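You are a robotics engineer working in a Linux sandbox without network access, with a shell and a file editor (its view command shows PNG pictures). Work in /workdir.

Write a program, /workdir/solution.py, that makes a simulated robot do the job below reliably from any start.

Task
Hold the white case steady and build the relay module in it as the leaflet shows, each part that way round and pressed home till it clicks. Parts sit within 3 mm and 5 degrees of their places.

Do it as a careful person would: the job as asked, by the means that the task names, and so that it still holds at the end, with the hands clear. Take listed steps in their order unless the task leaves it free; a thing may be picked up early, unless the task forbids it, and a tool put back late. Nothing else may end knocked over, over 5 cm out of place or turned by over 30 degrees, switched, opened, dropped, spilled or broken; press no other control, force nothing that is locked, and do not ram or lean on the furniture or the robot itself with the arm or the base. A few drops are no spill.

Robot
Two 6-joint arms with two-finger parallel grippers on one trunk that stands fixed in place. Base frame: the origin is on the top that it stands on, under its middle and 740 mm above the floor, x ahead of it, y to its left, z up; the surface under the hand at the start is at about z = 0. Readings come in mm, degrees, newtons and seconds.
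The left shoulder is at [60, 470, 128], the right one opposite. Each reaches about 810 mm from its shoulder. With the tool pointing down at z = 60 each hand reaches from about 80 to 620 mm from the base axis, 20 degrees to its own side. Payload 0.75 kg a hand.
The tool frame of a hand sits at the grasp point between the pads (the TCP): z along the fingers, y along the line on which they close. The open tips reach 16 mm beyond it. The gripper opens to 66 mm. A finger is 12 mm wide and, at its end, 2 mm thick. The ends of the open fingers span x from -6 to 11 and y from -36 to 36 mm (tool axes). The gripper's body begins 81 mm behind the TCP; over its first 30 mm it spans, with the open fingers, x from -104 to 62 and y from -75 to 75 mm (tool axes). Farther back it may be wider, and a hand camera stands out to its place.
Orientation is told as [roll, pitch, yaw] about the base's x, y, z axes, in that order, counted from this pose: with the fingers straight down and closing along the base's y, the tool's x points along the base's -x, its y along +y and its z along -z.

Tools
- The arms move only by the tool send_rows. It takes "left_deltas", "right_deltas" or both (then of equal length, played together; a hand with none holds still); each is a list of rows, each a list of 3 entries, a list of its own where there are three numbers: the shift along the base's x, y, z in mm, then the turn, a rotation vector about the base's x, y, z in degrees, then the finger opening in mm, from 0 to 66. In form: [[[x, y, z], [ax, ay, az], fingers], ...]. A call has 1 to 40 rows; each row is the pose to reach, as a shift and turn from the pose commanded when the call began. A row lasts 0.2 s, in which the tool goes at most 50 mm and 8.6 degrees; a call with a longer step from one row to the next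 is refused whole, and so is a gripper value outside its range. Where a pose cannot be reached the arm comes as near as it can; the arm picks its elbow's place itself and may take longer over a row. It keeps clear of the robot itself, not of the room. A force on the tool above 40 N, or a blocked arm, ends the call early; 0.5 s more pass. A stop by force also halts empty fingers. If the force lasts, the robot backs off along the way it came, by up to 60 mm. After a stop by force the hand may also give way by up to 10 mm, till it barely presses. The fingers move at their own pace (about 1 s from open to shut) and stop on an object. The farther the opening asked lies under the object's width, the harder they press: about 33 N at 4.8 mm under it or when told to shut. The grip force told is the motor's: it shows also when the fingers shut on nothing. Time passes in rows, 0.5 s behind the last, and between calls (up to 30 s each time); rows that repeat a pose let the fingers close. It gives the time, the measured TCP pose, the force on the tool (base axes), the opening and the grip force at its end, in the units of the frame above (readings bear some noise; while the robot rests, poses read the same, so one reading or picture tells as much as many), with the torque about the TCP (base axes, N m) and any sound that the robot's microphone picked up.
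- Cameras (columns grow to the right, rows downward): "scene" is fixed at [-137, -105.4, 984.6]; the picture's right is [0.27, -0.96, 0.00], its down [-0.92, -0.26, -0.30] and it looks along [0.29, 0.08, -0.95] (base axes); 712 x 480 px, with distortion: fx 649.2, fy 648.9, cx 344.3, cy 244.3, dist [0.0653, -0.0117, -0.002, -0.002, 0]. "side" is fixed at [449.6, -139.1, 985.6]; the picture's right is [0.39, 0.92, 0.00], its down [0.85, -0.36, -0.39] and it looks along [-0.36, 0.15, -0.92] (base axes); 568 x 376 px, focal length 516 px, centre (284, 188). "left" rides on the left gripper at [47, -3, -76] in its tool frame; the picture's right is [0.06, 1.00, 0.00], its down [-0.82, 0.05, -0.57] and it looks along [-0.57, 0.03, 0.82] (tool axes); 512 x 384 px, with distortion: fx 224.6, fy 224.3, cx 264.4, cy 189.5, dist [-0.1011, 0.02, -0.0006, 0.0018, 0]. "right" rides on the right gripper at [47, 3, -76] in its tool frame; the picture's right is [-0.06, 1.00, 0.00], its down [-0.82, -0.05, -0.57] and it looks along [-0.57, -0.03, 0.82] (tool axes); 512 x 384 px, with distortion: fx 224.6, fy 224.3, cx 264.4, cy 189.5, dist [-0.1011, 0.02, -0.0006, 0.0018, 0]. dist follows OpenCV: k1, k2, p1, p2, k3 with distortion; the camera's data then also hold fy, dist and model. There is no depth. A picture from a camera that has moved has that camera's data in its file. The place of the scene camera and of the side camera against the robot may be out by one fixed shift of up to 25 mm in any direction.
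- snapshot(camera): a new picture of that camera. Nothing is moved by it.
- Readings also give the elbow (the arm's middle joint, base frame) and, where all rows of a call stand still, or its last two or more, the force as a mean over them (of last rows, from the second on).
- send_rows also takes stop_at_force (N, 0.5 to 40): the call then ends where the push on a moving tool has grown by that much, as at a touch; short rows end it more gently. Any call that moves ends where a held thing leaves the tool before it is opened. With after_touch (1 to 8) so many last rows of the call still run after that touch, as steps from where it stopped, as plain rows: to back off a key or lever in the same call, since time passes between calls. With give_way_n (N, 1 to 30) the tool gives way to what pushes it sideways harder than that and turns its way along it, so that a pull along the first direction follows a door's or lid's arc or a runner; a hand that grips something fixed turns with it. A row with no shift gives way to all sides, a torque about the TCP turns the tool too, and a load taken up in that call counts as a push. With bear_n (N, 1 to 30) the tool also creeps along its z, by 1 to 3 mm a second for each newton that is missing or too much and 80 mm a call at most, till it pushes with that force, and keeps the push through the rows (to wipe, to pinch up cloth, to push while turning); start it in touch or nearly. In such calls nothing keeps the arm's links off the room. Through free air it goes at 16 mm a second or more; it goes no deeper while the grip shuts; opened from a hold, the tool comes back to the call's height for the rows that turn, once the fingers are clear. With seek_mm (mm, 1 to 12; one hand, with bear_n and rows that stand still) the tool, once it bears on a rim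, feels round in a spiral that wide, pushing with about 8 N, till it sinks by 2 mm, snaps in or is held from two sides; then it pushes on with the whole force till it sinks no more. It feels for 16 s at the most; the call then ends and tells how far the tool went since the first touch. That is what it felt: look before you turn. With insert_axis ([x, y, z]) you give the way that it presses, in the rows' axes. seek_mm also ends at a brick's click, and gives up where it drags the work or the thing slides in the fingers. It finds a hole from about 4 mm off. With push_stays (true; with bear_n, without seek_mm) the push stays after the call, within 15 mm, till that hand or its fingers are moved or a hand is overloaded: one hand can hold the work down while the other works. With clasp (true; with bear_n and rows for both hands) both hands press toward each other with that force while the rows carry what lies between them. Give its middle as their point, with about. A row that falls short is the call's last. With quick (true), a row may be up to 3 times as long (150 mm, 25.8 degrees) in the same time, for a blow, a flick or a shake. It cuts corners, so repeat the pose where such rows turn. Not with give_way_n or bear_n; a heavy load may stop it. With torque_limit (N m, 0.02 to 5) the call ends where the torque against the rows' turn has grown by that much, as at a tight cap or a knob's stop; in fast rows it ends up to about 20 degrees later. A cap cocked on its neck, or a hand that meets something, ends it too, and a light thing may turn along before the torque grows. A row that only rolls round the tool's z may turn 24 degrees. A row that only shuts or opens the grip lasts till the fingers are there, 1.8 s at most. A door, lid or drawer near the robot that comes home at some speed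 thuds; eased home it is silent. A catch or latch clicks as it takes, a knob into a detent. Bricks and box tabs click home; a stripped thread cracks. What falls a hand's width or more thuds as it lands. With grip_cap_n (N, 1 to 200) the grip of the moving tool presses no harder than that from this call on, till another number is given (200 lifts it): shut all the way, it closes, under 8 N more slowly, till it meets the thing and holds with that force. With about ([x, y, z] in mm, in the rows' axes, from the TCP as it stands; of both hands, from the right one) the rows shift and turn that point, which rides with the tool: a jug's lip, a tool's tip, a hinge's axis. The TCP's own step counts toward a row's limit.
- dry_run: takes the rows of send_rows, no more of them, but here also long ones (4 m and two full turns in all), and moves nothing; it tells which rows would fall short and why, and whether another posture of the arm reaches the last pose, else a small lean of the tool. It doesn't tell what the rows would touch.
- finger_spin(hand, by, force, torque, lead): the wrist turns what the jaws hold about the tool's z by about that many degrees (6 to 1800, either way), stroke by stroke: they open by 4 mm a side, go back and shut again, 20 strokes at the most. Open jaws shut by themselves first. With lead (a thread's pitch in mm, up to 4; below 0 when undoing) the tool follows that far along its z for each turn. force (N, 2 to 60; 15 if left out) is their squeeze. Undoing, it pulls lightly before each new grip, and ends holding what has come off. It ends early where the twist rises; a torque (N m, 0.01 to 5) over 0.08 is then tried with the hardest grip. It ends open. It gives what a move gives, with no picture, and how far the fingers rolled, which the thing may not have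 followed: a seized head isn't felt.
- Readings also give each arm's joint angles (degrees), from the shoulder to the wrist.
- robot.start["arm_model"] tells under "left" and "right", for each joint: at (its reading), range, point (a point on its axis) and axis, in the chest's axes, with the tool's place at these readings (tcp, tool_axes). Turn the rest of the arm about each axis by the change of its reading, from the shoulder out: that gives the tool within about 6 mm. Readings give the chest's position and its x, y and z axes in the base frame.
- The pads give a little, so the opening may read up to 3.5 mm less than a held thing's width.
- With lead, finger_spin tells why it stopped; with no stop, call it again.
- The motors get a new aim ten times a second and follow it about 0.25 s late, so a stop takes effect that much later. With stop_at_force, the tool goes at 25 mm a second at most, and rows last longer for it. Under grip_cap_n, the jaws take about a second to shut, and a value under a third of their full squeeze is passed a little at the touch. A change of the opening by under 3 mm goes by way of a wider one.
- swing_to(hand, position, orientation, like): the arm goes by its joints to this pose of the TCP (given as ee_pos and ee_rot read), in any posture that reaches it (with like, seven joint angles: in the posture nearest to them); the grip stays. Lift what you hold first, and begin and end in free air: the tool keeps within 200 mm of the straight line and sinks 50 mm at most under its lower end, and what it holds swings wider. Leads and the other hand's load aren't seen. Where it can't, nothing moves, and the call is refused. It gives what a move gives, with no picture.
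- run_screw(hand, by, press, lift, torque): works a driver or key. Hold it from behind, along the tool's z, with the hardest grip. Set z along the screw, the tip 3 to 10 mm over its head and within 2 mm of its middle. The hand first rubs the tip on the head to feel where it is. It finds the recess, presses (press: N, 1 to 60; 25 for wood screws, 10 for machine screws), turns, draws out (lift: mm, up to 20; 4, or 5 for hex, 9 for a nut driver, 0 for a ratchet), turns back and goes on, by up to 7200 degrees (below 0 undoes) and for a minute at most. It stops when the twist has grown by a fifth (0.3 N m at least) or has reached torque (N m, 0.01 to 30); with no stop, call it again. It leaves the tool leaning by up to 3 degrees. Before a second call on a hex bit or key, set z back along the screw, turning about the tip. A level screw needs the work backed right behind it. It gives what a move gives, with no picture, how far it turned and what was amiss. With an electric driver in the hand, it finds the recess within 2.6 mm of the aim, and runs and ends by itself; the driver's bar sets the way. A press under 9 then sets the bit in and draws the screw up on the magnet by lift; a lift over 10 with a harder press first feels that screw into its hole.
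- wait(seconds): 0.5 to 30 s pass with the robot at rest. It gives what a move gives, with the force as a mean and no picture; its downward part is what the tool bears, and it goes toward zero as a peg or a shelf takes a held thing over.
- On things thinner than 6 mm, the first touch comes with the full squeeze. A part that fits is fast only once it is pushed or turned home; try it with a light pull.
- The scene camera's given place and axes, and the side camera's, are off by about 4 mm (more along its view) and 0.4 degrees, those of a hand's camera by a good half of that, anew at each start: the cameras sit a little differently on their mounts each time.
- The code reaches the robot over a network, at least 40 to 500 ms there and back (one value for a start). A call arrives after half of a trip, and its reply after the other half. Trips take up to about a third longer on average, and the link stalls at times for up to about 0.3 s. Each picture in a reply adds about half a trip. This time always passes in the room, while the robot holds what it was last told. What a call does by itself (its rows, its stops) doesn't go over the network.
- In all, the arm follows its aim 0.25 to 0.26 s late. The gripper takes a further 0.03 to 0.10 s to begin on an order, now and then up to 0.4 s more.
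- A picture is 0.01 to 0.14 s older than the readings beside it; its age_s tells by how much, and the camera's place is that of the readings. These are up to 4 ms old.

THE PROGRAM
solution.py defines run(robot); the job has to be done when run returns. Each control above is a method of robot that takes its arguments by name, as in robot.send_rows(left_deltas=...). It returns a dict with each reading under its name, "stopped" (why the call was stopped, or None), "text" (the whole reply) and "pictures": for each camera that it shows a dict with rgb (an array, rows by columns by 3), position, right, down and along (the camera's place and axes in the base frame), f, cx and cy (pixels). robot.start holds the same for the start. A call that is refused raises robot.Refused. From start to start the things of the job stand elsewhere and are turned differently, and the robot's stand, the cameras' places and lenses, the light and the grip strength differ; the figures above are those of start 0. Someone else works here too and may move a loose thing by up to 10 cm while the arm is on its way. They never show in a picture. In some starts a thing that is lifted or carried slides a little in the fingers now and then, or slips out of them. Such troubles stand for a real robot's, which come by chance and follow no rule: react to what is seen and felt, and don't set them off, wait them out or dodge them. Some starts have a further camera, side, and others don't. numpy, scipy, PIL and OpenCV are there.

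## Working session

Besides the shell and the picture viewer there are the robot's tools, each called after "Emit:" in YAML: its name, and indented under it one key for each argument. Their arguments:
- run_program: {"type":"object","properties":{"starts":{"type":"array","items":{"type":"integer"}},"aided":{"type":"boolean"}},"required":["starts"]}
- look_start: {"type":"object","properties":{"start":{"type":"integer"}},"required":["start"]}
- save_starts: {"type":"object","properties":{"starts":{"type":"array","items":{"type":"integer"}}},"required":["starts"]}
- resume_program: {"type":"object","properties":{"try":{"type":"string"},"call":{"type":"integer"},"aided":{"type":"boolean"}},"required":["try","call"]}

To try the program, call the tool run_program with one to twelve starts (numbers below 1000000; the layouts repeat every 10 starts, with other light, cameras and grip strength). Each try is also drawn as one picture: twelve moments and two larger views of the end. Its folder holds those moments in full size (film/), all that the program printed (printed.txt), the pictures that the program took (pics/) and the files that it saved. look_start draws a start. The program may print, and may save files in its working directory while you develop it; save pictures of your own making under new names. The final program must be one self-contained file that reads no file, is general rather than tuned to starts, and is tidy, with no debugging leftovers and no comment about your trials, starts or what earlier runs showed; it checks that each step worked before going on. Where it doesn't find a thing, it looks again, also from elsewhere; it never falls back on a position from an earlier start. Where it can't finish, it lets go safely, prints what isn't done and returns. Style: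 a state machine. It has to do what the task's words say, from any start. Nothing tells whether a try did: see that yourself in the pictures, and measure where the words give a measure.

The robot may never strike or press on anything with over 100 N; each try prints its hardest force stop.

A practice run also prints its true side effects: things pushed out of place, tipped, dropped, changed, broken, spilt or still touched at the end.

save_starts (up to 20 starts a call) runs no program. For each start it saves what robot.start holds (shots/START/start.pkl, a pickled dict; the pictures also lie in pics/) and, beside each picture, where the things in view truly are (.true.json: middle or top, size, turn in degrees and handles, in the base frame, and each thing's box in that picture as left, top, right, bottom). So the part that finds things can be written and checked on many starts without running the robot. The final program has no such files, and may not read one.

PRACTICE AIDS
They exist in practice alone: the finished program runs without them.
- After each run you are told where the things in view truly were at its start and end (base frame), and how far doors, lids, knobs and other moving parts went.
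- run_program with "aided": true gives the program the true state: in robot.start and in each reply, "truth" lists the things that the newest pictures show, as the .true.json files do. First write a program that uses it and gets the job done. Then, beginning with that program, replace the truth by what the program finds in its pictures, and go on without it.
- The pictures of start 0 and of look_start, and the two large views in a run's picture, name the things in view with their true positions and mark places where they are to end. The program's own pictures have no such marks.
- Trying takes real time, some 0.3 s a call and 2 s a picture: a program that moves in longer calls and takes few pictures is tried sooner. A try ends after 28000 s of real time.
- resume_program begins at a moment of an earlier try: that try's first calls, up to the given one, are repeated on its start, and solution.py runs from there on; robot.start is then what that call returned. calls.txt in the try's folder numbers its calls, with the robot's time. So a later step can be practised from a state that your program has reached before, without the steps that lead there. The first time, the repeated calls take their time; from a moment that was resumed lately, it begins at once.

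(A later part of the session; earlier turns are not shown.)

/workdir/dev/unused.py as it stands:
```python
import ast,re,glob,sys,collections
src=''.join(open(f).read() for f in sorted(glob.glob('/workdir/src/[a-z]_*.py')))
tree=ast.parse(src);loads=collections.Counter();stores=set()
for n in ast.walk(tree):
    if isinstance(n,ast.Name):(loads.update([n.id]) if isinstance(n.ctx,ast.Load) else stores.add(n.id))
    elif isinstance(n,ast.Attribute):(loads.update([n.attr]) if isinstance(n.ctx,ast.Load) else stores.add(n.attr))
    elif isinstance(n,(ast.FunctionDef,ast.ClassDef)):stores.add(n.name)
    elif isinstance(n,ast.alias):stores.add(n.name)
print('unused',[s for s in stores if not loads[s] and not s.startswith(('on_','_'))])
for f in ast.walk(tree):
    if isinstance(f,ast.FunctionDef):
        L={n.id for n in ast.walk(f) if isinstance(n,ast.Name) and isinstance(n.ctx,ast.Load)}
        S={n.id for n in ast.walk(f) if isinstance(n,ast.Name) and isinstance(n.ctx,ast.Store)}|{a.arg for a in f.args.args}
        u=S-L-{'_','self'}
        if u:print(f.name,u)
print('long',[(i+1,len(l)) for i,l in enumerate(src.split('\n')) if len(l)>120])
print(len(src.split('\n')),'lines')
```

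```bash
cd /workdir; cat src/d_view.py src/d_wsearch.py
```

```text
# ----------------------------------------------------------------------------
# Seeing: fitting a model's edges to a picture gives its pose in the camera.
# ----------------------------------------------------------------------------


class View:
    """One picture with its lens. All model poses in it are in the camera's frame."""

    def __init__(self, picture):
        self.rgb = np.asarray(picture['rgb'], np.float32)
        self.smooth = cv2.GaussianBlur(self.rgb, (0, 0), 0.7)
        self.size = np.array(self.rgb.shape[1::-1])
        self.focal = np.array([picture['f'], picture.get('fy', picture['f'])])
        self.centre = np.array([picture['cx'], picture['cy']]) - PIXEL_ORIGIN
        self.dist = np.array(picture.get('dist', np.zeros(5)), float)
        axes = np.array([picture['right'], picture['down'], picture['along']], float).T
        self.given = shift(*picture['position'])
        self.given[:3, :3] = Rotation.from_matrix(axes).as_matrix()
        self.eye, self.fingers, self.colours = None, [], None

    @property
    def pose(self):
        return self.eye.pose() if self.eye else self.given

    def project(self, points):
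        depth = np.maximum(points[..., 2], 1.0)
        x, y = points[..., 0] / depth, points[..., 1] / depth
        k1, k2, p1, p2, k3 = self.dist[:5]
        r2 = np.minimum(x * x + y * y, 4.0)
        gain = 1 + r2 * (k1 + r2 * (k2 + r2 * k3))
        u = x * gain + 2 * p1 * x * y + p2 * (r2 + 2 * x * x)
        v = y * gain + 2 * p2 * x * y + p1 * (r2 + 2 * y * y)
        return np.stack([u, v], axis=-1) * self.focal + self.centre

    def inside(self, pixels, margin=2):
        return ((pixels > margin) & (pixels < self.size - 1 - margin)).all(axis=-1)

    def sample(self, pixels):
        flat = pixels.reshape(len(pixels), -1, 2).astype(np.float32)
        found = cv2.remap(self.smooth, flat[..., 0], flat[..., 1], cv2.INTER_LINEAR,
                          borderMode=cv2.BORDER_REPLICATE)
        return found.reshape(*pixels.shape[:-1], 3)


def unit(vectors):
    return vectors / np.maximum(np.linalg.norm(vectors, axis=-1, keepdims=True), 1e-9)


def crowding(middles, spans):
    """How many of the lengths lie on top of each one in the picture, itself included."""
    ways, apart = unit(spans), middles - middles[:, None]
    along = np.abs((apart * ways[:, None]).sum(axis=2))
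    across = np.abs(apart[..., 0] * ways[:, 1:] - apart[..., 1] * ways[:, :1])
    overlap = np.clip(1 - along / np.linalg.norm(spans, axis=1), 0, 1)
    return (overlap * np.exp(-0.5 * (across / CROWD) ** 2) * (np.abs(ways @ ways.T) > 0.97)).sum(axis=1)


CROWD = 1.5


class Edges:
    """The lengths of edge that a group of bodies should show, and the contrast across each."""

    def __init__(self, view, group, pose, others, up):
        bodies = [(shape, pose @ place) for shape, place in group] + list(others)
        points = np.concatenate([apply(place, shape.points) for shape, place in group])
        halves = np.concatenate([shape.halves @ place[:3, :3].T for shape, place in group])
        seen, half = apply(pose, points), halves @ pose[:3, :3].T
        span = view.project(seen + half) - view.project(seen - half)
        keep = np.flatnonzero(view.inside(view.project(seen), 4) & (seen[:, 2] > 20)
                              & (np.linalg.norm(span, axis=1) > 1.5))
        distance = np.linalg.norm(seen[keep], axis=1)
        keep = keep[cast(bodies + view.fingers, np.zeros(3), unit(seen[keep]))[0] > distance - 0.6]
        rays, across = unit(seen[keep]), unit(np.cross(seen[keep], half[keep]))
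        rays = np.r_[rays + across * 1.3 / view.focal[0], rays - across * 1.3 / view.focal[0]]
        depth, colour, normal = cast(bodies + view.fingers, np.zeros(3), rays)
        level = np.where(normal.any(axis=1), np.abs(normal @ up), 1.0)
        shade = np.log(PALETTE[colour] * (SIDE_SHADE + (1 - SIDE_SHADE) * level)[:, None] + 15)
        n = len(keep)
        contrast = shade[:n] - shade[n:]
        same = colour[:n] == colour[n:]
        height = (rays * normal).sum(axis=1) * np.minimum(depth, 1e4)
        flat = same & ((normal[:n] * normal[n:]).sum(axis=1) > 0.9) & (np.abs(height[:n] - height[n:]) < 2)
        own = NAMES.index('finger') in group[0][0].colours
        at_finger = (colour[:n] == NAMES.index('finger')) | (colour[n:] == NAMES.index('finger'))
        good = ~flat & (~same if own else ~at_finger)
        self.index = keep[good]
        self.points, self.halves = points[self.index], halves[self.index]
        self.across = across[good] @ pose[:3, :3]
        shiny = colour == NAMES.index('silver')
        self.contrast, self.same = contrast[good], (same | shiny[:n] | shiny[n:])[good]
        self.length = np.linalg.norm(span[self.index], axis=1)
        self.worth = (np.clip(self.length / 8, 0.3, 1) * np.where(self.same, 0.5, 1)
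                      / crowding(view.project(seen[self.index]), span[self.index]))

    def measure(self, view, pose, reach):
        """Samples the picture across each length: how much each offset looks like that edge."""
        seen, half = apply(pose, self.points), self.halves @ pose[:3, :3].T
        self.pixels = view.project(seen)
        span = (view.project(seen + half) - view.project(seen - half)) / 2
        self.normals = unit(span)[:, ::-1] * [1, -1]
        towards = view.project(seen + 0.1 * self.across @ pose[:3, :3].T) - self.pixels
        self.normals *= np.sign((towards * self.normals).sum(axis=1))[:, None]
        offsets, taps = np.arange(-reach - 2, reach + 3), np.linspace(-0.75, 0.75, 5)
        grid = (self.pixels[:, None, None] + self.normals[:, None, None] * offsets[:, None, None]
                + span[:, None, None] * taps[:, None])
        profile = view.sample(grid).mean(axis=2)
        rise = profile[:, 2:] - profile[:, :-2]
        relative = rise / ((profile[:, 2:] + profile[:, :-2]) / 2 + 25)
        brightness = self.contrast.mean(axis=1)
        hue = self.contrast - brightness[:, None]
        sure = np.where(self.same, 0.0, np.clip(np.abs(brightness) / 0.5, 0, 1))
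        light = relative.mean(axis=2) * np.where(brightness < 0, -1, 1)[:, None]
        wrong_way = np.where(self.same, 0.7, 0.6 - 1.1 * sure)[:, None]
        tint = (relative * unit(hue)[:, None]).sum(axis=2)
        tinted = np.clip(np.linalg.norm(hue, axis=1) / 0.3, 0, 1)[:, None]
        response = (np.where(light > 0, light, -light * wrong_way) * (1 - 0.6 * tinted * (1 - sure[:, None]))
                    + 1.5 * tinted * tint)
        peak = (response[:, 1:-1] > response[:, :-2]) & (response[:, 1:-1] >= response[:, 2:])
        self.strength = np.clip((response[:, 1:-1] - 0.02) / 0.12, 0, 1)
        self.strength *= view.inside(grid[:, 2:-2, 2], 1)
        rival = cv2.dilate(response.astype(np.float32), np.ones((1, 9), np.uint8))[:, 1:-1]
        self.peaks = self.strength * peak * np.clip(response[:, 1:-1] / np.maximum(rival, 1e-6), 0, 1)
        steep = np.linalg.norm(rise, axis=2)
        self.spots = offsets[2:-2] + summit(response)
        near = np.abs(summit(steep, 1.5))
        self.spots = np.where(near < 1.3, offsets[2:-2] + summit(steep, 1.5), self.spots)
        self.reach = reach

    def offsets(self, view, pose):
        return ((view.project(apply(pose, self.points)) - self.pixels) * self.normals).sum(axis=1)

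    def slopes(self, view, pose, pivot):
        """Change of each offset with a twist of the group about a frame of its own."""
        base = self.offsets(view, pose)
        nudged = [pose @ pivot @ from_twist(0.01 * axis) @ inverse(pivot) for axis in np.eye(6)]
        return base, np.stack([self.offsets(view, p) - base for p in nudged], axis=1) / 0.01

    def match(self, offsets, blur):
        """For each length, the residual to the edges found near it, and a weight."""
        gaps = self.spots - offsets[:, None]
        odds = self.peaks * np.exp(-0.5 * (gaps / blur) ** 2)
        total = odds.sum(axis=1)
        return (odds * gaps).sum(axis=1) / (total + 1e-9), total / (total + 0.25)


def summit(values, limit=0.5):
    """Sub-sample place of the top of a parabola through each three neighbours."""
    bend = 2 * values[:, 1:-1] - values[:, :-2] - values[:, 2:]
    place = 0.5 * (values[:, 2:] - values[:, :-2]) / np.maximum(bend, 1e-6)
    return np.where(bend > 0, np.clip(place, -limit, limit), limit)


class Fit:
    def __init__(self, pose, support=0.0, count=0, spread=None, edges=None):
        self.pose, self.support, self.count, self.edges = pose, support, count, edges
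        self.spread = np.full(6, np.inf) if spread is None else spread


def fit(view, group, guess, doubt, others=(), pivot=None, up=None, reach=10):
    """Refines the pose of a rigid group of bodies in the camera's frame.

    doubt: how far off the guess may be (mm and degrees, in the pivot's axes).
    """
    pivot = shift(*group[0][0].middle) if pivot is None else pivot
    up = guess[:3, 2] if up is None else up
    doubt, twist = np.array(doubt, float), np.zeros(6)

    def posed(values):
        return guess @ pivot @ from_twist(values) @ inverse(pivot)

    rounds = ((reach, (2.5, 1.8, 1.4)), (5, (1.4, 1.1, 0.9)), (3, (0.9, 0.8, 0.8)))
    for number, (span, blurs) in enumerate(rounds):
        if number < 2:
            edges = Edges(view, group, posed(twist), others, up)
            if len(edges.points) < 8:
                return Fit(guess)
            worth = edges.worth
        edges.measure(view, posed(twist), span)
        if number == 0 and reach > 4:
            twist = best_start(edges, edges.slopes(view, guess, pivot)[1], doubt, worth)
        for blur in blurs:
            offsets, slopes = edges.slopes(view, posed(twist), pivot)
            residual, weight = edges.match(offsets, blur)
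            weighted = slopes.T * (weight * worth / EDGE_NOISE ** 2)
            information = weighted @ slopes + np.diag(doubt ** -2.0)
            twist = twist + np.linalg.solve(information, weighted @ residual - twist / doubt ** 2)
    edges.residual, edges.weight = edges.match(edges.offsets(view, posed(twist)), 0.8)
    support = float((edges.weight * worth).sum() / worth.sum() / 0.8)
    spread = np.sqrt(np.diag(np.linalg.inv(information)))
    return Fit(posed(twist), support, len(worth), spread, edges)


def best_start(edges, slopes, doubt, worth):
    """The twist that lays most edges on the picture's, by sampling ever nearer the best ones."""
    random = np.random.default_rng(0)
    rows = np.arange(len(worth))[:, None]
    field = np.pad(edges.peaks, ((0, 0), (1, 1))).astype(np.float32)
    best, scale = np.zeros((1, 6)), 1.0
    for count, width in ((2500, 1.6), (900, 1.3), (500, 1.0)):
        trials = np.r_[best, best[random.integers(len(best), size=count)]
                       + random.normal(size=(count, 6)) * doubt * scale]
        soft = np.minimum(cv2.GaussianBlur(field, (9, 1), width) * 2.5 * width, 1) * worth[:, None]
        soft[:, [0, -1]] = 0
        columns = np.clip(np.rint(slopes @ trials.T).astype(int) + edges.reach + 1, 0, field.shape[1] - 1)
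        score = soft[rows, columns].sum(axis=0) / worth.sum() - 0.004 * ((trials / doubt) ** 2).sum(axis=1)
        best, scale = trials[np.argsort(-score)[:12]], scale * 0.35
    return best[0]


PIXEL_ORIGIN = 0.0
EDGE_NOISE = 1.0
# ----------------------------------------------------------------------------
# Searching: a model's colours are tried all over the table.
# ----------------------------------------------------------------------------

FAMILIES = (('table',), ('white', 'fins', 'hood', 'silver', 'label', 'screen'), ('socket', 'tray', 'black'),
            ('pcb', 'header', 'plug'), ('band', 'blue'), ('key', 'red'), ('orange',), ('yellow',))
FAMILY = np.array([next((k for k, names in enumerate(FAMILIES) if name in names), -1) for name in NAMES])


def soft(value, limit, width):
    return 0.5 + 0.5 * np.tanh((value - limit) / width)


class Colours:
    """How much each pixel of a view looks like each family of colours."""

    def __init__(self, view, covers, balls):
        self.view = view
        logs = np.log(cv2.GaussianBlur(view.rgb, (0, 0), 0.8) + 8)
        red, green = logs[..., 0] - logs[..., 2], logs[..., 1] - logs[..., 2]
        table = (red > -0.7) & (red < -0.14) & (green > -0.33) & (green < -0.02) & (logs[..., 2] > 4.4)
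        if table.mean() > 0.02:
            logs += np.log(PALETTE[0] + 8) - np.median(logs[table], axis=0)
        light = logs.mean(axis=2) - np.log(PALETTE[0] + 8).mean()
        warmth, verdure = logs[..., 0] - logs[..., 2], logs[..., 1] - logs[..., ::2].mean(axis=2)
        warm, blue = soft(warmth, 0.3, 0.15), soft(-warmth, 0.68, 0.14)
        green = soft(verdure, 0.2, 0.07) * (1 - warm)
        plain = (1 - warm) * (1 - blue) * (1 - green)
        dark, lit, cool = soft(-light, 0.45, 0.15), soft(light, -0.9, 0.15), soft(-warmth, 0.235, 0.05)
        yellow, red = soft(verdure / np.maximum(warmth, 0.3), 0.26, 0.08), soft(-verdure, 0.09, 0.06)
        bluish = soft(-warmth, 0.235 + 0.25 * np.clip(light, -0.4, 0), 0.05)
        self.maps = np.stack([plain * lit * bluish, plain * lit * (1 - cool), plain * dark, green, blue,
                              warm * red, warm * (1 - red) * (1 - yellow), warm * yellow], axis=2)
        self.maps[..., 5] = cv2.dilate(self.maps[..., 5], np.ones((5, 5), np.uint8))
        glare = cv2.dilate(soft(view.smooth.min(axis=2), 240, 8), np.ones((5, 5), np.uint8))
        self.maps = np.maximum(self.maps, 0.5 * glare[..., None])
        self.maps[self.covered(view.fingers + covers, balls)] = -1

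    def covered(self, bodies, balls):
        view = self.view
        columns, rows = np.meshgrid(*[np.arange(2, side, 4.0) for side in view.size])
        pixels = (np.c_[columns.ravel(), rows.ravel()] - view.centre) / view.focal
        flat = cv2.undistortPoints(pixels[:, None], np.eye(3), view.dist)[:, 0]
        hit = np.isfinite(cast(bodies, np.zeros(3), unit(np.c_[flat, np.ones(len(flat))]))[0])
        hit = cv2.dilate(hit.reshape(rows.shape).astype(np.uint8), np.ones((3, 3), np.uint8))
        hidden = cv2.resize(hit, tuple(view.size), interpolation=cv2.INTER_NEAREST)
        for centre, ball in zip(apply(inverse(view.pose), balls[:, :3]), balls):
            if centre[2] > max(60, 0.6 * norm(centre[:2])):
                radius = int((ball[3] + 8) * view.focal[0] / centre[2])
                cv2.circle(hidden, tuple(int(value) for value in view.project(centre)), radius, 1, -1)
        hidden = hidden > 0
        hidden[[0, -1]] = hidden[:, [0, -1]] = True
        return hidden

    def scores(self, pattern, pose, shifts=np.zeros((1, 3)), doubt=0.07):
        """How well a pattern matches, for each shift of a pose in the camera's frame; doubt counts for what is hidden."""
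        points, family, parts, shares = pattern
        spots = self.view.project(apply(pose, points) + shifts[:, None])
        spots = np.clip(spots + 0.5, 0, self.view.size - 1).astype(np.int32)
        values = self.maps[spots[..., 1], spots[..., 0], family]
        in_sight = (values >= 0).astype(np.float32) @ parts
        matches, weights = np.maximum(values, 0) @ parts / (in_sight + 1e-6), in_sight * shares
        share = weights.sum(axis=1)
        return np.exp(((np.log(matches + 0.04) * weights).sum(axis=1) - 0.07 - (doubt - 0.07) * (1 - share)) / (share + 0.06))


def pattern_of(group, eye, floor, count):
    """Points of a group, and of the table round its foot, as seen from eye.

    They fall into parts by colour and by side, and every part has to match.
    """
    outline = np.concatenate([apply(place, shape.points) for shape, place in group])
    feet = eye[:2] + (outline[:, :2] - eye[:2]) * (eye[2] - floor) / np.maximum(eye[2] - outline[:, 2:], 60)
    low, high = np.maximum(feet.min(axis=0), -240), np.minimum(feet.max(axis=0), 240)
    spacing = np.sqrt(np.prod(np.maximum(high - low, 10)) / (8 * count))
    rim = int(np.clip(9 / spacing, 2, 9))
    xs, ys = np.meshgrid(*[np.arange(a - rim * spacing, b + rim * spacing, spacing) for a, b in zip(low, high)])
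    ground = np.c_[xs.ravel(), ys.ravel(), np.full(xs.size, floor)]
    rays = unit(ground - eye)
    depth, colour, _ = cast(group, eye, rays)
    hit = np.isfinite(depth)
    points = np.where(hit[:, None], eye + rays * np.minimum(depth, 1e5)[:, None], ground)
    near = cv2.dilate(hit.reshape(xs.shape).astype(np.uint8), np.ones((2 * rim + 1,) * 2, np.uint8)).ravel() > 0
    near &= cKDTree(outline[outline[:, 2] < floor + 16]).query(points)[0] < np.where(hit, 80, 45)
    family, part = FAMILY[colour], 4 * FAMILY[colour]
    near &= family >= 0
    for large in np.flatnonzero(np.bincount(family[near], minlength=1) > 0.15 * near.sum()):
        own = points[near & (family == large), :2]
        x, y = ((points[:, :2] - own.mean(axis=0)) / (own.std(axis=0) + 1)).T
        part += (family == large) * (2 * (x > y) + (x > -y))
    kinds = np.unique(part[near])
    members = [np.flatnonzero(near & (part == kind)) for kind in kinds]
    roots = np.sqrt(np.bincount(family[near]))
    shares = np.maximum(roots / roots.sum(), np.minimum(0.05 * roots, 0.13))[kinds // 4] / np.bincount(kinds // 4)[kinds // 4]
    shares /= shares.sum()
    random = np.random.default_rng(2)
    picks = [random.permutation(chosen)[:int(np.ceil(count * share))] for chosen, share in zip(members, shares)]
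    parts = np.repeat(np.eye(len(picks), dtype=np.float32), [len(chosen) for chosen in picks], axis=0)
    picks = np.concatenate(picks)
    return points[picks], family[picks], parts / parts.sum(axis=0), shares


def grid_of(middle, reach, spacing):
    ticks = [np.arange(-(side // spacing), side // spacing + 1) * spacing for side in np.broadcast_to(reach, 2)]
    return np.array([[middle[0] + x, middle[1] + y, 0] for x in ticks[0] for y in ticks[1]])


def candidates(colours, group, base, middle, reach, yaws, count):
    """Likely poses of a group that lies like base, anywhere within reach of the middle."""
    view, camera, eye = colours.view, inverse(colours.view.pose), colours.view.pose[:3, 3]
    size = norm(group[0][0].high[:2] - group[0][0].low[:2])
    spacing = np.clip(size / 14, 4, 12)
    group = [(shape, base @ place) for shape, place in group]

    def seen_at(spot, yaw, points):
        return pattern_of(group, apply(inverse(upright(*spot, yaw)), eye), 0, points)

    def swept(pattern, spots, yaw):
        return colours.scores(pattern, camera @ turn(z=yaw), spots @ camera[:3, :3].T, 0.6 if size < 80 else 0.07)

    spots = grid_of(middle, reach, spacing)
    spots = spots[view.inside(view.project(apply(camera, spots)), -60)]
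    if not len(spots):
        return []
    scores = np.array([swept(seen_at(spots.mean(axis=0), yaw, 80), spots, yaw) for yaw in yaws])
    found = []
    for _ in range(count):
        row, column = np.unravel_index(scores.argmax(), scores.shape)
        spot, yaw = spots[column], yaws[row]
        scores[:, np.linalg.norm(spots - spot, axis=1) < max(size / 3, 18)] = 0
        for fineness in (2, 5):
            pattern, near = seen_at(spot, yaw, 240), grid_of(spot, 4.1 * spacing / fineness, spacing / fineness)
            turns = yaw + np.arange(-3, 4) * 8 / fineness
            local = np.array([swept(pattern, near, turned) for turned in turns])
            row, column = np.unravel_index(local.argmax(), local.shape)
            spot, yaw = near[column], turns[row]
        found.append((float(local.max()), upright(*spot, yaw) @ base))
    return sorted(found, key=lambda pair: -pair[0])
```

```bash
cd /workdir; cat src/e_kin.py src/f_arm.py
```

```text
# ----------------------------------------------------------------------------
# Arms: kinematics, the room they take, and ways round obstacles.
# ----------------------------------------------------------------------------

HANDS = ('left', 'right')
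FINGERS_DOWN = np.diag([-1.0, 1.0, -1.0, 1.0])
UPPER_ARM, FOREARM, WRIST_TO_TCP = np.array([59.55, 0.0, 300.0]), 300.0, 199.7
JOINT_LOW = np.array([-170.0, -60.0, 12.0, -150.0, -100.0, -172.0])
JOINT_HIGH = np.array([170.0, 68.0, 172.0, 150.0, 123.0, 172.0])
OPEN = 66.0
PAD = shift(3, 0, 10)


def mirror(hand):
    return 1.0 if hand == 'right' else -1.0


def shoulder(hand):
    return np.array([60.0, -470.0 * mirror(hand), 128.0])


def hinge(axis, angles):
    """Turns about a coordinate axis, for any array of angles."""
    angles = np.radians(angles)
    poses = np.zeros(np.shape(angles) + (4, 4)) + np.eye(4)
    i, j = (axis + 1) % 3, (axis + 2) % 3
    poses[..., i, i] = poses[..., j, j] = np.cos(angles)
    poses[..., j, i], poses[..., i, j] = np.sin(angles), -np.sin(angles)
    return poses


def links(hand, joints):
    """Frames of the upper arm, the forearm, the wrist and the TCP, for one posture or many."""
    sign, angle = mirror(hand), np.asarray(joints, float).T
    upper = shift(*shoulder(hand)) @ hinge(2, sign * angle[0]) @ hinge(1, angle[1])
    fore = upper @ shift(*UPPER_ARM) @ hinge(1, angle[2] - 90) @ hinge(0, sign * angle[3])
    wrist = fore @ shift(FOREARM) @ hinge(1, angle[4])
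    return upper, fore, wrist, wrist @ hinge(0, sign * angle[5]) @ shift(WRIST_TO_TCP) @ hinge(1, 90)


def tcp_at(hand, joints):
    return links(hand, joints)[3]


def joints_for(hand, pose, near=np.zeros(6)):
    """Joint angles for a TCP pose, elbow up, the forearm rolled as in near; None if too far."""
    sign = mirror(hand)
    wrist = pose[:3, 3] - WRIST_TO_TCP * pose[:3, 2] - shoulder(hand)
    upper, reach = norm(UPPER_ARM), norm(wrist)
    if not 20 < reach < upper + FOREARM - 0.1:
        return None
    offset = np.arctan2(UPPER_ARM[0], UPPER_ARM[2])
    at_shoulder = np.arccos((upper ** 2 + reach ** 2 - FOREARM ** 2) / (2 * upper * reach))
    at_elbow = np.arccos((upper ** 2 + FOREARM ** 2 - reach ** 2) / (2 * upper * FOREARM))
    pan, lean, bend = np.degrees([np.arctan2(wrist[1], wrist[0]),
                                  np.arctan2(norm(wrist[:2]), wrist[2]) - at_shoulder - offset,
                                  np.pi - at_elbow + offset])
    rest = (inverse(turn(z=pan) @ turn(y=lean + bend - 90)) @ pose @ turn(y=-90))[:3, :3]
    roll, pitch, spin = np.degrees([np.arctan2(rest[1, 0], -rest[2, 0]),
                                    np.arccos(np.clip(rest[0, 0], -1, 1)),
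                                    np.arctan2(rest[0, 1], rest[0, 2])])
    joints = np.array([sign * pan, lean, bend, sign * roll, pitch, sign * spin])
    if abs(wrapped(joints[3] - near[3])) > 90:
        joints[3:] = wrapped(joints[3] + 180), -pitch, wrapped(joints[5] + 180)
    return joints


def reachable(hand, pose, near=np.zeros(6)):
    """Joint angles for a pose, if they lie within the joints' working ranges."""
    joints = joints_for(hand, pose, near)
    return joints if joints is not None and ((joints > JOINT_LOW) & (joints < JOINT_HIGH)).all() else None


def postures_for(hand, poses, near=np.zeros(6)):
    """Joint angles for the poses in turn, as far as they can be reached."""
    return list(itertools.takewhile(lambda joints: joints is not None, (reachable(hand, pose, near) for pose in poses)))


def jacobian(hand, joints):
    """TCP shift (mm) and turn (degrees) for a degree of each joint."""
    here = tcp_at(hand, joints)
    return np.stack([step_between(here, there) / 0.01 for there in tcp_at(hand, joints + 0.01 * np.eye(6))], axis=1)


def pointing(position, yaw=0.0, pitch=0.0, roll=0.0):
    """A TCP pose with the fingers down, then leant in its own axes."""
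    return shift(*position) @ turn(z=yaw) @ FINGERS_DOWN @ turn(y=pitch) @ turn(x=roll)


def beads(first, last, count):
    """Balls (x, y, z, radius) in a row."""
    return np.linspace(first, last, count)


def twins(*balls):
    """Balls with their mirror images across y."""
    return np.r_[np.array(balls, float), np.array(balls) * [1, -1, 1, 1]]


UPPER_BALLS = np.r_[beads([0, 0, 100, 28], [0, 0, 260, 28], 5), twins([0, 28, 300, 26], [60, 22, 300, 28])]
FORE_BALLS = np.r_[beads([45, 0, 0, 28], [150, 0, 0, 26], 4), [[186, 0, 0, 33], [258, 0, -14, 32]],
                   twins([229, 23, -3, 31], [262, 9, 10, 22], [298, 11, 3, 24])]
WRIST_BALLS = twins([9, 10, -3, 23], [37, 10, 11, 26], [58, 11, 16, 23], [42, 7, -19, 20])
HAND_BALLS = np.r_[beads([10, -64, -94, 15], [10, 64, -94, 15], 7), beads([-11, -65, -94, 15], [-11, 65, -94, 15], 7),
                   [[0, 0, -130, 32], [-42, 0, -122, 18], [50, 0, -81, 14], [32, 0, -98, 12]],
                   twins([-78, 7, -121, 14], [-98, 12, -112, 15])]
TIP_BALLS = np.array([[x, y, z, r] for z, y, r, xs in ((14.5, 1.5, 1.5, (-0.3, 6.9)), (10.5, 1.5, 1.5, (-1.5, 7.6)),
                                                       (6, 2, 2, (-2.3, 7.8)), (1, 3, 3, (-2.8, 7.7)),
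                                                       (-6, 4.5, 4.5, (-3.5, 7.5)), (-16, 8, 7.5, (-4, 7)))
                      for x in xs])
ROOT_BALLS = np.array([[-6, 14, -33, 12], [9, 14, -33, 12], [-8, 22, -55, 17], [10, 22, -55, 18]], float)


def both_fingers(balls, opening):
    return twins(*balls + [0, opening / 2, 0, 0])


def hand_balls(opening):
    return np.r_[HAND_BALLS, both_fingers(np.r_[TIP_BALLS, ROOT_BALLS], opening)]


def placed(frames, balls):
    """Balls carried into the base frame by one frame or many."""
    centres = balls[:, :3] @ np.swapaxes(frames[..., :3, :3], -1, -2) + frames[..., None, :3, 3]
    return np.concatenate([centres, np.broadcast_to(balls[:, 3:], centres.shape[:-1] + (1,))], axis=-1)


def arm_balls(hand, joints, tool_balls):
    groups = UPPER_BALLS, FORE_BALLS, WRIST_BALLS, tool_balls
    return np.concatenate([placed(frame, balls) for frame, balls in zip(links(hand, joints), groups)], axis=-2)


POST_BALLS = np.r_[[[0, 0, 14, 50], [0, 0, 36, 49], [0, 0, 74, 40]], beads([-10, 0, 115, 23], [-198, 0, 640, 23], 24)]
BASE_BALLS = np.array([[60 + x, y, z, r] for y in (-470, 470)
                       for x, z, r in ((0, 15, 66), (0, 60, 66), (0, 130, 60), (-140, 30, 70))])
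SHOULDER_BALLS = twins([60, 470, 128, 135])
NO_BALLS = np.zeros((0, 4))
BASE_PLATES = [(shift(60, y) @ turn(z=yaw), np.array([-102.0, -42, 0]), np.array([102.0, 42, 78]))
               for y in (-470, 470) for yaw in (0, 45, 90, 135)]
WALL_Y = 597.0
MARGIN, ARM_GAP = 25.0, 8.0
WAYS_OUT = [unit(np.array([0.0, 0, 1]))] + [unit(np.array([np.cos(angle), np.sin(angle), rise]))
                                            for rise in (2.5, 0.9, 0.15) for angle in np.radians(np.arange(0, 360, 45))]


def ball_gaps(balls, others):
    nearest = (cdist(balls[..., :3].reshape(-1, 3), others[:, :3]) - others[:, 3]).min(axis=1, initial=np.inf)
    return nearest.reshape(balls.shape[:-1]) - balls[..., 3]


def box_gaps(balls, boxes):
    centres, gaps = balls[..., :3].reshape(-1, 3).T.copy(), np.inf
    for pose, low, high in boxes:
        local = pose[:3, :3].T @ (centres - apply(pose, (low + high) / 2)[:, None])
        beyond = np.abs(local) - (high - low)[:, None] / 2
        gaps = np.minimum(gaps, np.sqrt((np.maximum(beyond, 0) ** 2).sum(axis=0)) + np.minimum(beyond.max(axis=0), 0))
    return (gaps - balls[..., 3].ravel()).reshape(balls.shape[:-1])


class Room:
    """What one arm, with what it holds, has to keep clear of."""

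    def __init__(self, hand, tool_balls, boxes, balls=NO_BALLS, load_balls=NO_BALLS):
        self.hand, self.tool_balls, self.loaded = hand, np.r_[tool_balls, load_balls], len(load_balls)
        self.boxes, self.balls = BASE_PLATES + boxes, np.r_[POST_BALLS, BASE_BALLS, balls]

    def clearance(self, postures):
        """The least gap in mm for each posture."""
        whole = arm_balls(self.hand, np.atleast_2d(postures), self.tool_balls)
        upper_arm, balls = np.split(whole, [len(UPPER_BALLS)], axis=1)
        gripper = whole[:, -len(self.tool_balls):]
        gaps = np.minimum(np.minimum(ball_gaps(balls, self.balls), box_gaps(balls, self.boxes)),
                          balls[..., 2] - balls[..., 3])
        if self.loaded:
            gaps[:, -self.loaded:] = np.minimum(gaps[:, -self.loaded:], ball_gaps(balls[:, -self.loaded:], SHOULDER_BALLS))
        own = np.linalg.norm(gripper[:, :, None, :3] - upper_arm[:, None, :, :3], axis=-1)
        own = own - gripper[:, :, None, 3] - upper_arm[:, None, :, 3]
        return np.min([gaps.min(axis=1), (WALL_Y - whole[..., 1] - whole[..., 3]).min(axis=1), own.min(axis=(1, 2))],
                      axis=0)

    def way_out(self, start, margin=MARGIN):
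        """Postures that lead from a tight spot to where there is more room, upward where that will do."""
        path, lengths = [start], np.arange(6, 73, 6)
        for _ in range(3):
            here, pose, best = self.clearance(path[-1])[0], tcp_at(self.hand, path[-1]), (1.0, [])
            for way in WAYS_OUT if here < margin - 2 else ():
                leg = postures_for(self.hand, [shift(*way * length) @ pose for length in lengths], path[-1])
                gaps = self.clearance([path[-1], *leg])
                dips = np.maximum.accumulate(np.maximum(min(here, 12) - gaps, 0))
                gains = np.minimum(gaps, margin) - here - 8 * dips - np.r_[0, lengths][:len(gaps)] * (0.16 - 0.14 * way[2])
                best = max(best, (gains.max(), leg[:gains.argmax()]), key=lambda pair: pair[0])
            path += best[1]
        return path

    def route(self, start, goal):
        """Postures from start to goal: out of any tight spot, through free air, and in again."""
        out, back = self.way_out(start), self.way_out(goal)
        for first, last, margin in ((out, back, MARGIN), ([start], [goal], MARGIN), (out, back, MARGIN / 2)):
            corners = self.crossing(first[-1], last[-1], margin)
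            if corners is not None:
                return spaced([*first, *corners, *last[::-1]])
        return None

    def crossing(self, start, goal, margin):
        """Corners of a way from start to goal that keeps the margin, or as much of it as the two ends allow."""
        ends = np.minimum(self.clearance([start, goal]) - 2, margin)
        random = np.random.default_rng(1)

        def raised(joints, height):
            pose = shift(*random.normal(size=2) * height / 4, height) @ tcp_at(self.hand, joints)
            found = reachable(self.hand, pose, joints)
            return joints if found is None or abs(found[5] - joints[5]) > 90 else found

        def is_free(path):
            spots = tcp_at(self.hand, path)[:, :3, 3]
            away = np.linalg.norm(spots[:, None] - spots[[0, -1]], axis=2)
            needed = np.minimum((ends + 0.15 * away).min(axis=1), margin)
            return all((self.clearance(path[k::5]) >= needed[k::5]).all() for k in range(min(5, len(path))))

        for attempt in range(160):
            heights = random.uniform(0.3, 1, size=2) * min(40 + 15 * attempt, 260)
            corners = [raised(start, heights[0]), raised(goal, heights[1])] if attempt else []
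            if attempt > 12 and attempt % 2:
                middle = np.mean(corners, axis=0) + random.normal(size=6) * [15, 10, 10, 8, 15, 50]
                corners.insert(1, np.clip(middle, JOINT_LOW, JOINT_HIGH))
            if is_free(spaced([start, *corners, goal])):
                return corners
        return None


def spaced(corners):
    """Postures at most 1.5 degrees apart along straight lines between the corners."""
    rates = np.array([1, 1, 1, 0.6, 0.6, 0.4]) / 1.5
    return np.concatenate([corners[:1]] + [np.linspace(a, b, int(np.abs((b - a) * rates).max()) + 2)[1:]
                                           for a, b in zip(corners, corners[1:])])
# ----------------------------------------------------------------------------
# Moving: each joint sticks until its aim is beyond a band round where it stands.
# ----------------------------------------------------------------------------

USUAL_DROOP = np.array([0, -0.5, 0.2, 0, 0, 0])
STIFFNESS = np.array([2.7, 4.6, 4.8, 1.1, 2.5, 0.28])  # N m a degree


def bend(hand, joints, force, point=None):
    """How far the joints give under a force at the pads, or at a point of what they hold."""
    pose = tcp_at(hand, joints)
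    lever = ((pose @ PAD)[:3, 3] if point is None else point) - pose[:3, 3]
    return jacobian(hand, joints).T @ np.r_[np.degrees(force), np.cross(lever, force)] / 1000 / STIFFNESS


class Trouble(Exception):
    """A step did not go as it should."""


class Blocked(Trouble):
    """An arm could not go where it was to go."""


class Arm:
    """One arm. Its joints and pose are what it reads, put right by the joints' offsets; its aim is as sent."""

    def __init__(self, hand, link):
        self.hand, self.link = hand, link
        self.opening, self.offsets, self.droop = OPEN, np.zeros(6), USUAL_DROOP
        self.given_mount = self.mount = None
        self.read(link.reply)
        self.aim, self.adrift = self.read_pose, True

    @property
    def joints(self):
        return self.reading + self.offsets

    @property
    def pose(self):
        return tcp_at(self.hand, self.joints)

    def read(self, reply):
        pose = shift(*reply[self.hand + '_ee_pos'])
        pose[:3, :3] = Rotation.from_euler('xyz', reply[self.hand + '_ee_rot'], degrees=True).as_matrix()
        self.reading = np.delete(np.array(reply[self.hand + '_joint angles'], float), 2)
        self.read_pose = pose @ FINGERS_DOWN
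        rates, error = jacobian(self.hand, self.reading), step_between(tcp_at(self.hand, self.reading), self.read_pose)
        self.reading += np.linalg.solve(rates.T @ rates + 2 * np.eye(6), rates.T @ error)
        self.gap = reply[self.hand + '_opening']
        self.force = np.array(reply.get(self.hand + '_mean force', reply[self.hand + '_contact_force']))

    def solve(self, pose):
        return joints_for(self.hand, pose, self.reading)

    def band(self):
        """Half the friction band of each joint; the shoulder's grows with the arm's reach."""
        _, fore, wrist, _ = links(self.hand, self.joints)
        reach = sum(norm((frame[:3, 3] - shoulder(self.hand))[:2]) for frame in (fore, wrist)) / 600
        return np.array([0.12, 0.42 + 0.5 * reach, 0.34, 0.12, 0.12, 0.1])

    def lead(self):
        """How far each joint's aim is ahead of it."""
        aimed = self.solve(self.aim)
        return self.droop.copy() if aimed is None else wrapped(aimed - self.reading)

    def play(self, poses, opening=None, free=True, heading=None, **options):
        """Sends the aim through poses, one a row."""
        if opening is not None:
            self.opening = float(np.clip(opening, 0, OPEN))
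        before = self.reading
        reply = self.link.send({self: poses}, **options)
        if 'out of reach' in reply['text']:
            self.aim = tcp_at(self.hand, self.reading + self.droop)
        elif free and not reply['stopped']:
            lead, band, moved = self.lead(), self.band(), self.reading - before
            sliding = np.sign(moved if heading is None else heading) * (np.abs(moved) > 0.25)
            self.droop = np.where(sliding, lead - sliding * band, np.clip(self.droop, lead - band, lead + band))
        return reply

    def grip(self, opening, **options):
        return self.play([self.aim], opening, free=False, **options)

    def aim_at(self, aim, speed=8.0, rest=0, **options):
        """Takes the aim to a pose in short, even rows."""
        step = step_between(self.aim, aim)
        count = min(int(np.ceil(max(norm(step[:3]) / speed, norm(step[3:]) / 3, 1))), 36)
        rows = [stepped(self.aim, step * k / count) for k in range(1, count + 1)]
        return self.play(rows + [aim] * rest, **options)

    def aim_for(self, goal, slack=0.0):
        """The aim that just draws the arm to the goal.

        Wrist joints that are within slack degrees stay, and the stiffer joints make up for them.
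        """
        wanted = self.solve(goal)
        if wanted is None:
            raise Blocked(f'the {self.hand} arm cannot reach its goal')
        error = wrapped(wanted - self.joints)
        stays = (np.abs(error) < slack) & (np.arange(6) >= 3)
        if stays.any():
            rates = jacobian(self.hand, self.joints)[:3]
            error[:3] += np.linalg.solve(rates[:, :3], rates[:, stays] @ error[stays])
        pull = np.clip(error / [0.02, 0.1, 0.04, 0.1, 0.1, 0.1], -1, 1)
        lead = np.where(stays, self.lead(), error + self.droop + pull * self.band())
        return tcp_at(self.hand, self.reading + lead)

    def relax(self):
        """Takes any push off the hand."""
        aim = self.aim_for(self.pose)
        if norm(step_between(self.aim, aim)) > 1:
            self.aim_at(aim, free=False)

    def aim_to_push(self, goal, force):
        """The aim that draws the arm to the goal and there makes its pads push with a force."""
        joints = self.line(goal)[-1]
        onward = np.linalg.solve(jacobian(self.hand, joints), np.r_[unit(force), 0, 0, 0])
        leads = self.droop + self.band() * np.clip(onward / 0.03, -1, 1) + bend(self.hand, joints, force)
        return tcp_at(self.hand, joints - self.offsets + leads)

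    def aim_to_stand(self, joints, force=np.zeros(3), point=None):
        """The aim that keeps the arm in a posture while it pushes with a force."""
        return tcp_at(self.hand, joints - self.offsets + self.droop + bend(self.hand, joints, force, point))

    def may_reach(self, pose, opening):
        """Asks the robot, which keeps its hands off its own body by a margin, whether a pose is allowed."""
        joints = joints_for(self.hand, pose)
        step = step_between(self.aim, pose if joints is None else tcp_at(self.hand, joints - self.offsets))
        reply = self.link.call('dry_run', **{self.hand + '_deltas': [[step[:3].tolist(), step[3:].tolist(), opening]]})
        return 'no clear posture' not in reply['text'] or 'other arm' in reply['text']

    def settle(self, goal, tolerance=0.5, axis=(0, 0, 1), tries=5):
        """Brings the arm to a goal nearby; it may be farther off along the axis than across it."""
        for _ in range(tries):
            error = step_between(self.pose, goal)
            along = error[:3] @ axis
            if max(norm(error[:3] - along * np.array(axis)), abs(along) / 2.5, norm(error[3:]) / 2.5) < tolerance:
                return True
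            self.check(self.aim_at(self.aim_for(goal, slack=0.5), rest=1))
        return False

    def check(self, reply):
        if reply['stopped'] or 'out of reach' in reply['text']:
            raise Blocked(f'the {self.hand} arm was held up: {reply["stopped"] or "out of reach"}')
        return reply

    def line(self, goal):
        """Postures along a straight way of the TCP."""
        step = step_between(self.pose, goal)
        count = int(max(norm(step[:3]) / 3, norm(step[3:]), 1)) + 1
        path = [self.joints]
        for share in np.arange(1, count + 1) / count:
            path.append(joints_for(self.hand, stepped(self.pose, step * share), path[-1]))
            if path[-1] is None:
                raise Blocked(f'the {self.hand} arm cannot reach its goal')

    def swing(self, joints):
        """Goes to a posture nearby by the joints; this also makes the aim known exactly."""
        aimed = joints - self.offsets + USUAL_DROOP
        pose = tcp_at(self.hand, aimed)
        angles = Rotation.from_matrix((pose @ FINGERS_DOWN)[:3, :3]).as_euler('xyz', degrees=True)
        reply = self.link.call('swing_to', hand=self.hand, position=pose[:3, 3].tolist(), orientation=angles.tolist(),
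                               like=np.insert(aimed, 2, 0).tolist())
        self.adrift = 'is now the measured' in reply['text']
        self.aim, self.droop = self.read_pose if self.adrift else pose, USUAL_DROOP
        self.check(reply)

    def travel(self, path, opening=None):
        """Runs along a path; where the wrist lies straight, poses do not tell its posture, so there it swings."""
        straight = np.abs(path[:, 4]) < 10
        straight[0] |= self.adrift
        while straight.any() and not straight[straight.argmax():].all():
            first = straight.argmax()
            last = first + straight[first:].argmin()
            if first > 1:
                self.follow(path[:first], opening)
            self.swing(path[last])
            path, straight = np.r_[[self.joints], path[last:]], np.r_[False, straight[last:]]
        self.follow(path, opening)

    def follow(self, path, opening=None, speed=30.0, **options):
        """Runs along closely spaced postures, easing in and out."""
        heading = np.gradient(path, axis=0)
        pulls = np.clip(heading / (0.05 * np.abs(heading).max() + 1e-9), -1, 1)
        aims = tcp_at(self.hand, path - self.offsets + self.droop + self.band() * pulls)
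        ending = np.trunc(pulls[-8:].mean(axis=0) * 1.1)
        steps = [step_between(a, b) for a, b in zip([self.aim, *aims], aims)]
        cost = np.cumsum([max(norm(s[:3]) / speed, norm(s[3:]) / 6.0, 1e-6) for s in steps])
        rows, done = [], 0.0
        while done < cost[-1] - 1e-6:
            done = min(done + min(1.0, 0.4 + 0.6 * done, 0.2 + 0.5 * (cost[-1] - done)), cost[-1])
            k = min(np.searchsorted(cost, done), len(aims) - 1)
            before = cost[k - 1] if k else 0.0
            rows.append(stepped(aims[k - 1] if k else self.aim, steps[k] * (done - before) / (cost[k] - before)))
        while len(rows) > 40:
            self.check(self.play(rows[:40], opening, free=False))
            rows = rows[40:]
        return self.check(self.play(rows, opening, heading=ending, **options))

    def slide(self, goal, opening=None, speed=14.0, **options):
        return self.follow(self.line(goal), opening, speed, **options)

    def rise(self, height):
        """Goes straight up, as far as the arm reaches."""
        for share in (1, 0.7, 0.4) if height > 5 else ():
            goal = shift(z=share * height) @ self.pose
            if reachable(self.hand, goal, self.joints) is not None:
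                return self.slide(goal)


class Link:
    """The robot's controls, keeping both arms' readings up to date."""

    def __init__(self, robot):
        self.robot, self.reply = robot, robot.start
        self.arms = {hand: Arm(hand, self) for hand in HANDS}
        self.fixed_cameras = [camera for camera in ('scene', 'side') if camera in robot.start['pictures']]
        self.clicks = self.pops = 0

    def send(self, aims, **options):
        """Sends the aims of one arm or both through poses, one a row."""
        for arm, poses in aims.items():
            steps = [step_between(arm.aim, pose) for pose in poses]
            options[arm.hand + '_deltas'] = [[s[:3].tolist(), s[3:].tolist(), arm.opening] for s in steps]
        reply = self.call('send_rows', **options)
        for arm, poses in aims.items():
            arm.aim = poses[-1]
            if 'is now the measured' in reply['text']:
                arm.aim, arm.droop, arm.adrift = arm.read_pose, USUAL_DROOP, True
            arm.adrift |= 'out of reach' in reply['text']
        return reply

    def ramp(self, aims, speed=5.0, rest=1):
        """Takes the aims of both arms to poses nearby, in step."""
        steps = {arm: step_between(arm.aim, aim) for arm, aim in aims.items()}
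        count = int(np.clip(max(max(norm(s[:3]) / speed, norm(s[3:]) / 3) for s in steps.values()) + 1, 1, 36))
        shares = np.minimum(np.arange(1, count + rest + 1) / count, 1)
        return self.send({arm: [stepped(arm.aim, step * share) for share in shares] for arm, step in steps.items()})

    def call(self, control, **arguments):
        try:
            reply = getattr(self.robot, control)(**arguments)
        except self.robot.Refused as refusal:
            raise Trouble(f'{control} was refused: {refusal}')
        if 'left_ee_pos' in reply:
            self.reply = reply
            for arm in self.arms.values():
                arm.read(reply)
        heard = str(reply.get('heard'))
        self.clicks += heard.count('snap') + heard.count('click')
        self.pops += heard.count('pop')
        return reply
```

```bash
cd /workdir; cat dev/ed.py; python dev/unused.py; ls old runs | head -120 | tr '\n' ' '
```

```text
def sub(p,*pairs):
    p='/workdir/'+p;s=open(p).read()
    for a,b in pairs:
        assert s.count(a)>=1,(p,a);s=s.replace(a,b)
    open(p,'w').write(s)
unused ['tilt_of', 'numpy']
long [(271, 124), (545, 122), (553, 126), (583, 126), (802, 123), (817, 123), (1144, 124), (1439, 125), (1538, 123), (1613, 128), (1621, 124), (1626, 136), (1635, 122), (1636, 127), (1640, 125), (1648, 124), (1737, 128), (1745, 129), (1766, 129), (1802, 132), (1887, 121), (1995, 126), (2083, 121), (2346, 132), (2359, 123)]
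2368 lines
old: solution_040.py src_1 src_2 src_3 src_4 src_5 src_6 src_7  runs: 002_start8 003_start8 004_start9 005_start8 006_start8 006_start9 007_start8 007_start9 008_start17 009_start17 010_start16 011_start16 012_start16 013_start16 014_start16 015_start16 016_start16 017_start16 018_start16 019_start16 020_start16 021_start16 022_start16 023_start16 024_start16 025_start16 026_start16 027_start22 027_start26 027_start28 028_start16 029_start16 029_start17 029_start8 030_start22 031_start22 032_start22 033_start22 034_start22 035_start16 035_start22 035_start8 036_start30 036_start31 036_start32 036_start33 036_start34 036_start35 036_start36 036_start37 036_start38 036_start39 037_start30 038_start30 039_start40 039_start43 039_start46 040_start50 040_start51 040_start52 040_start53 040_start54 040_start55 040_start56 040_start57 040_start58 040_start59 041_start58 042_start53 
```

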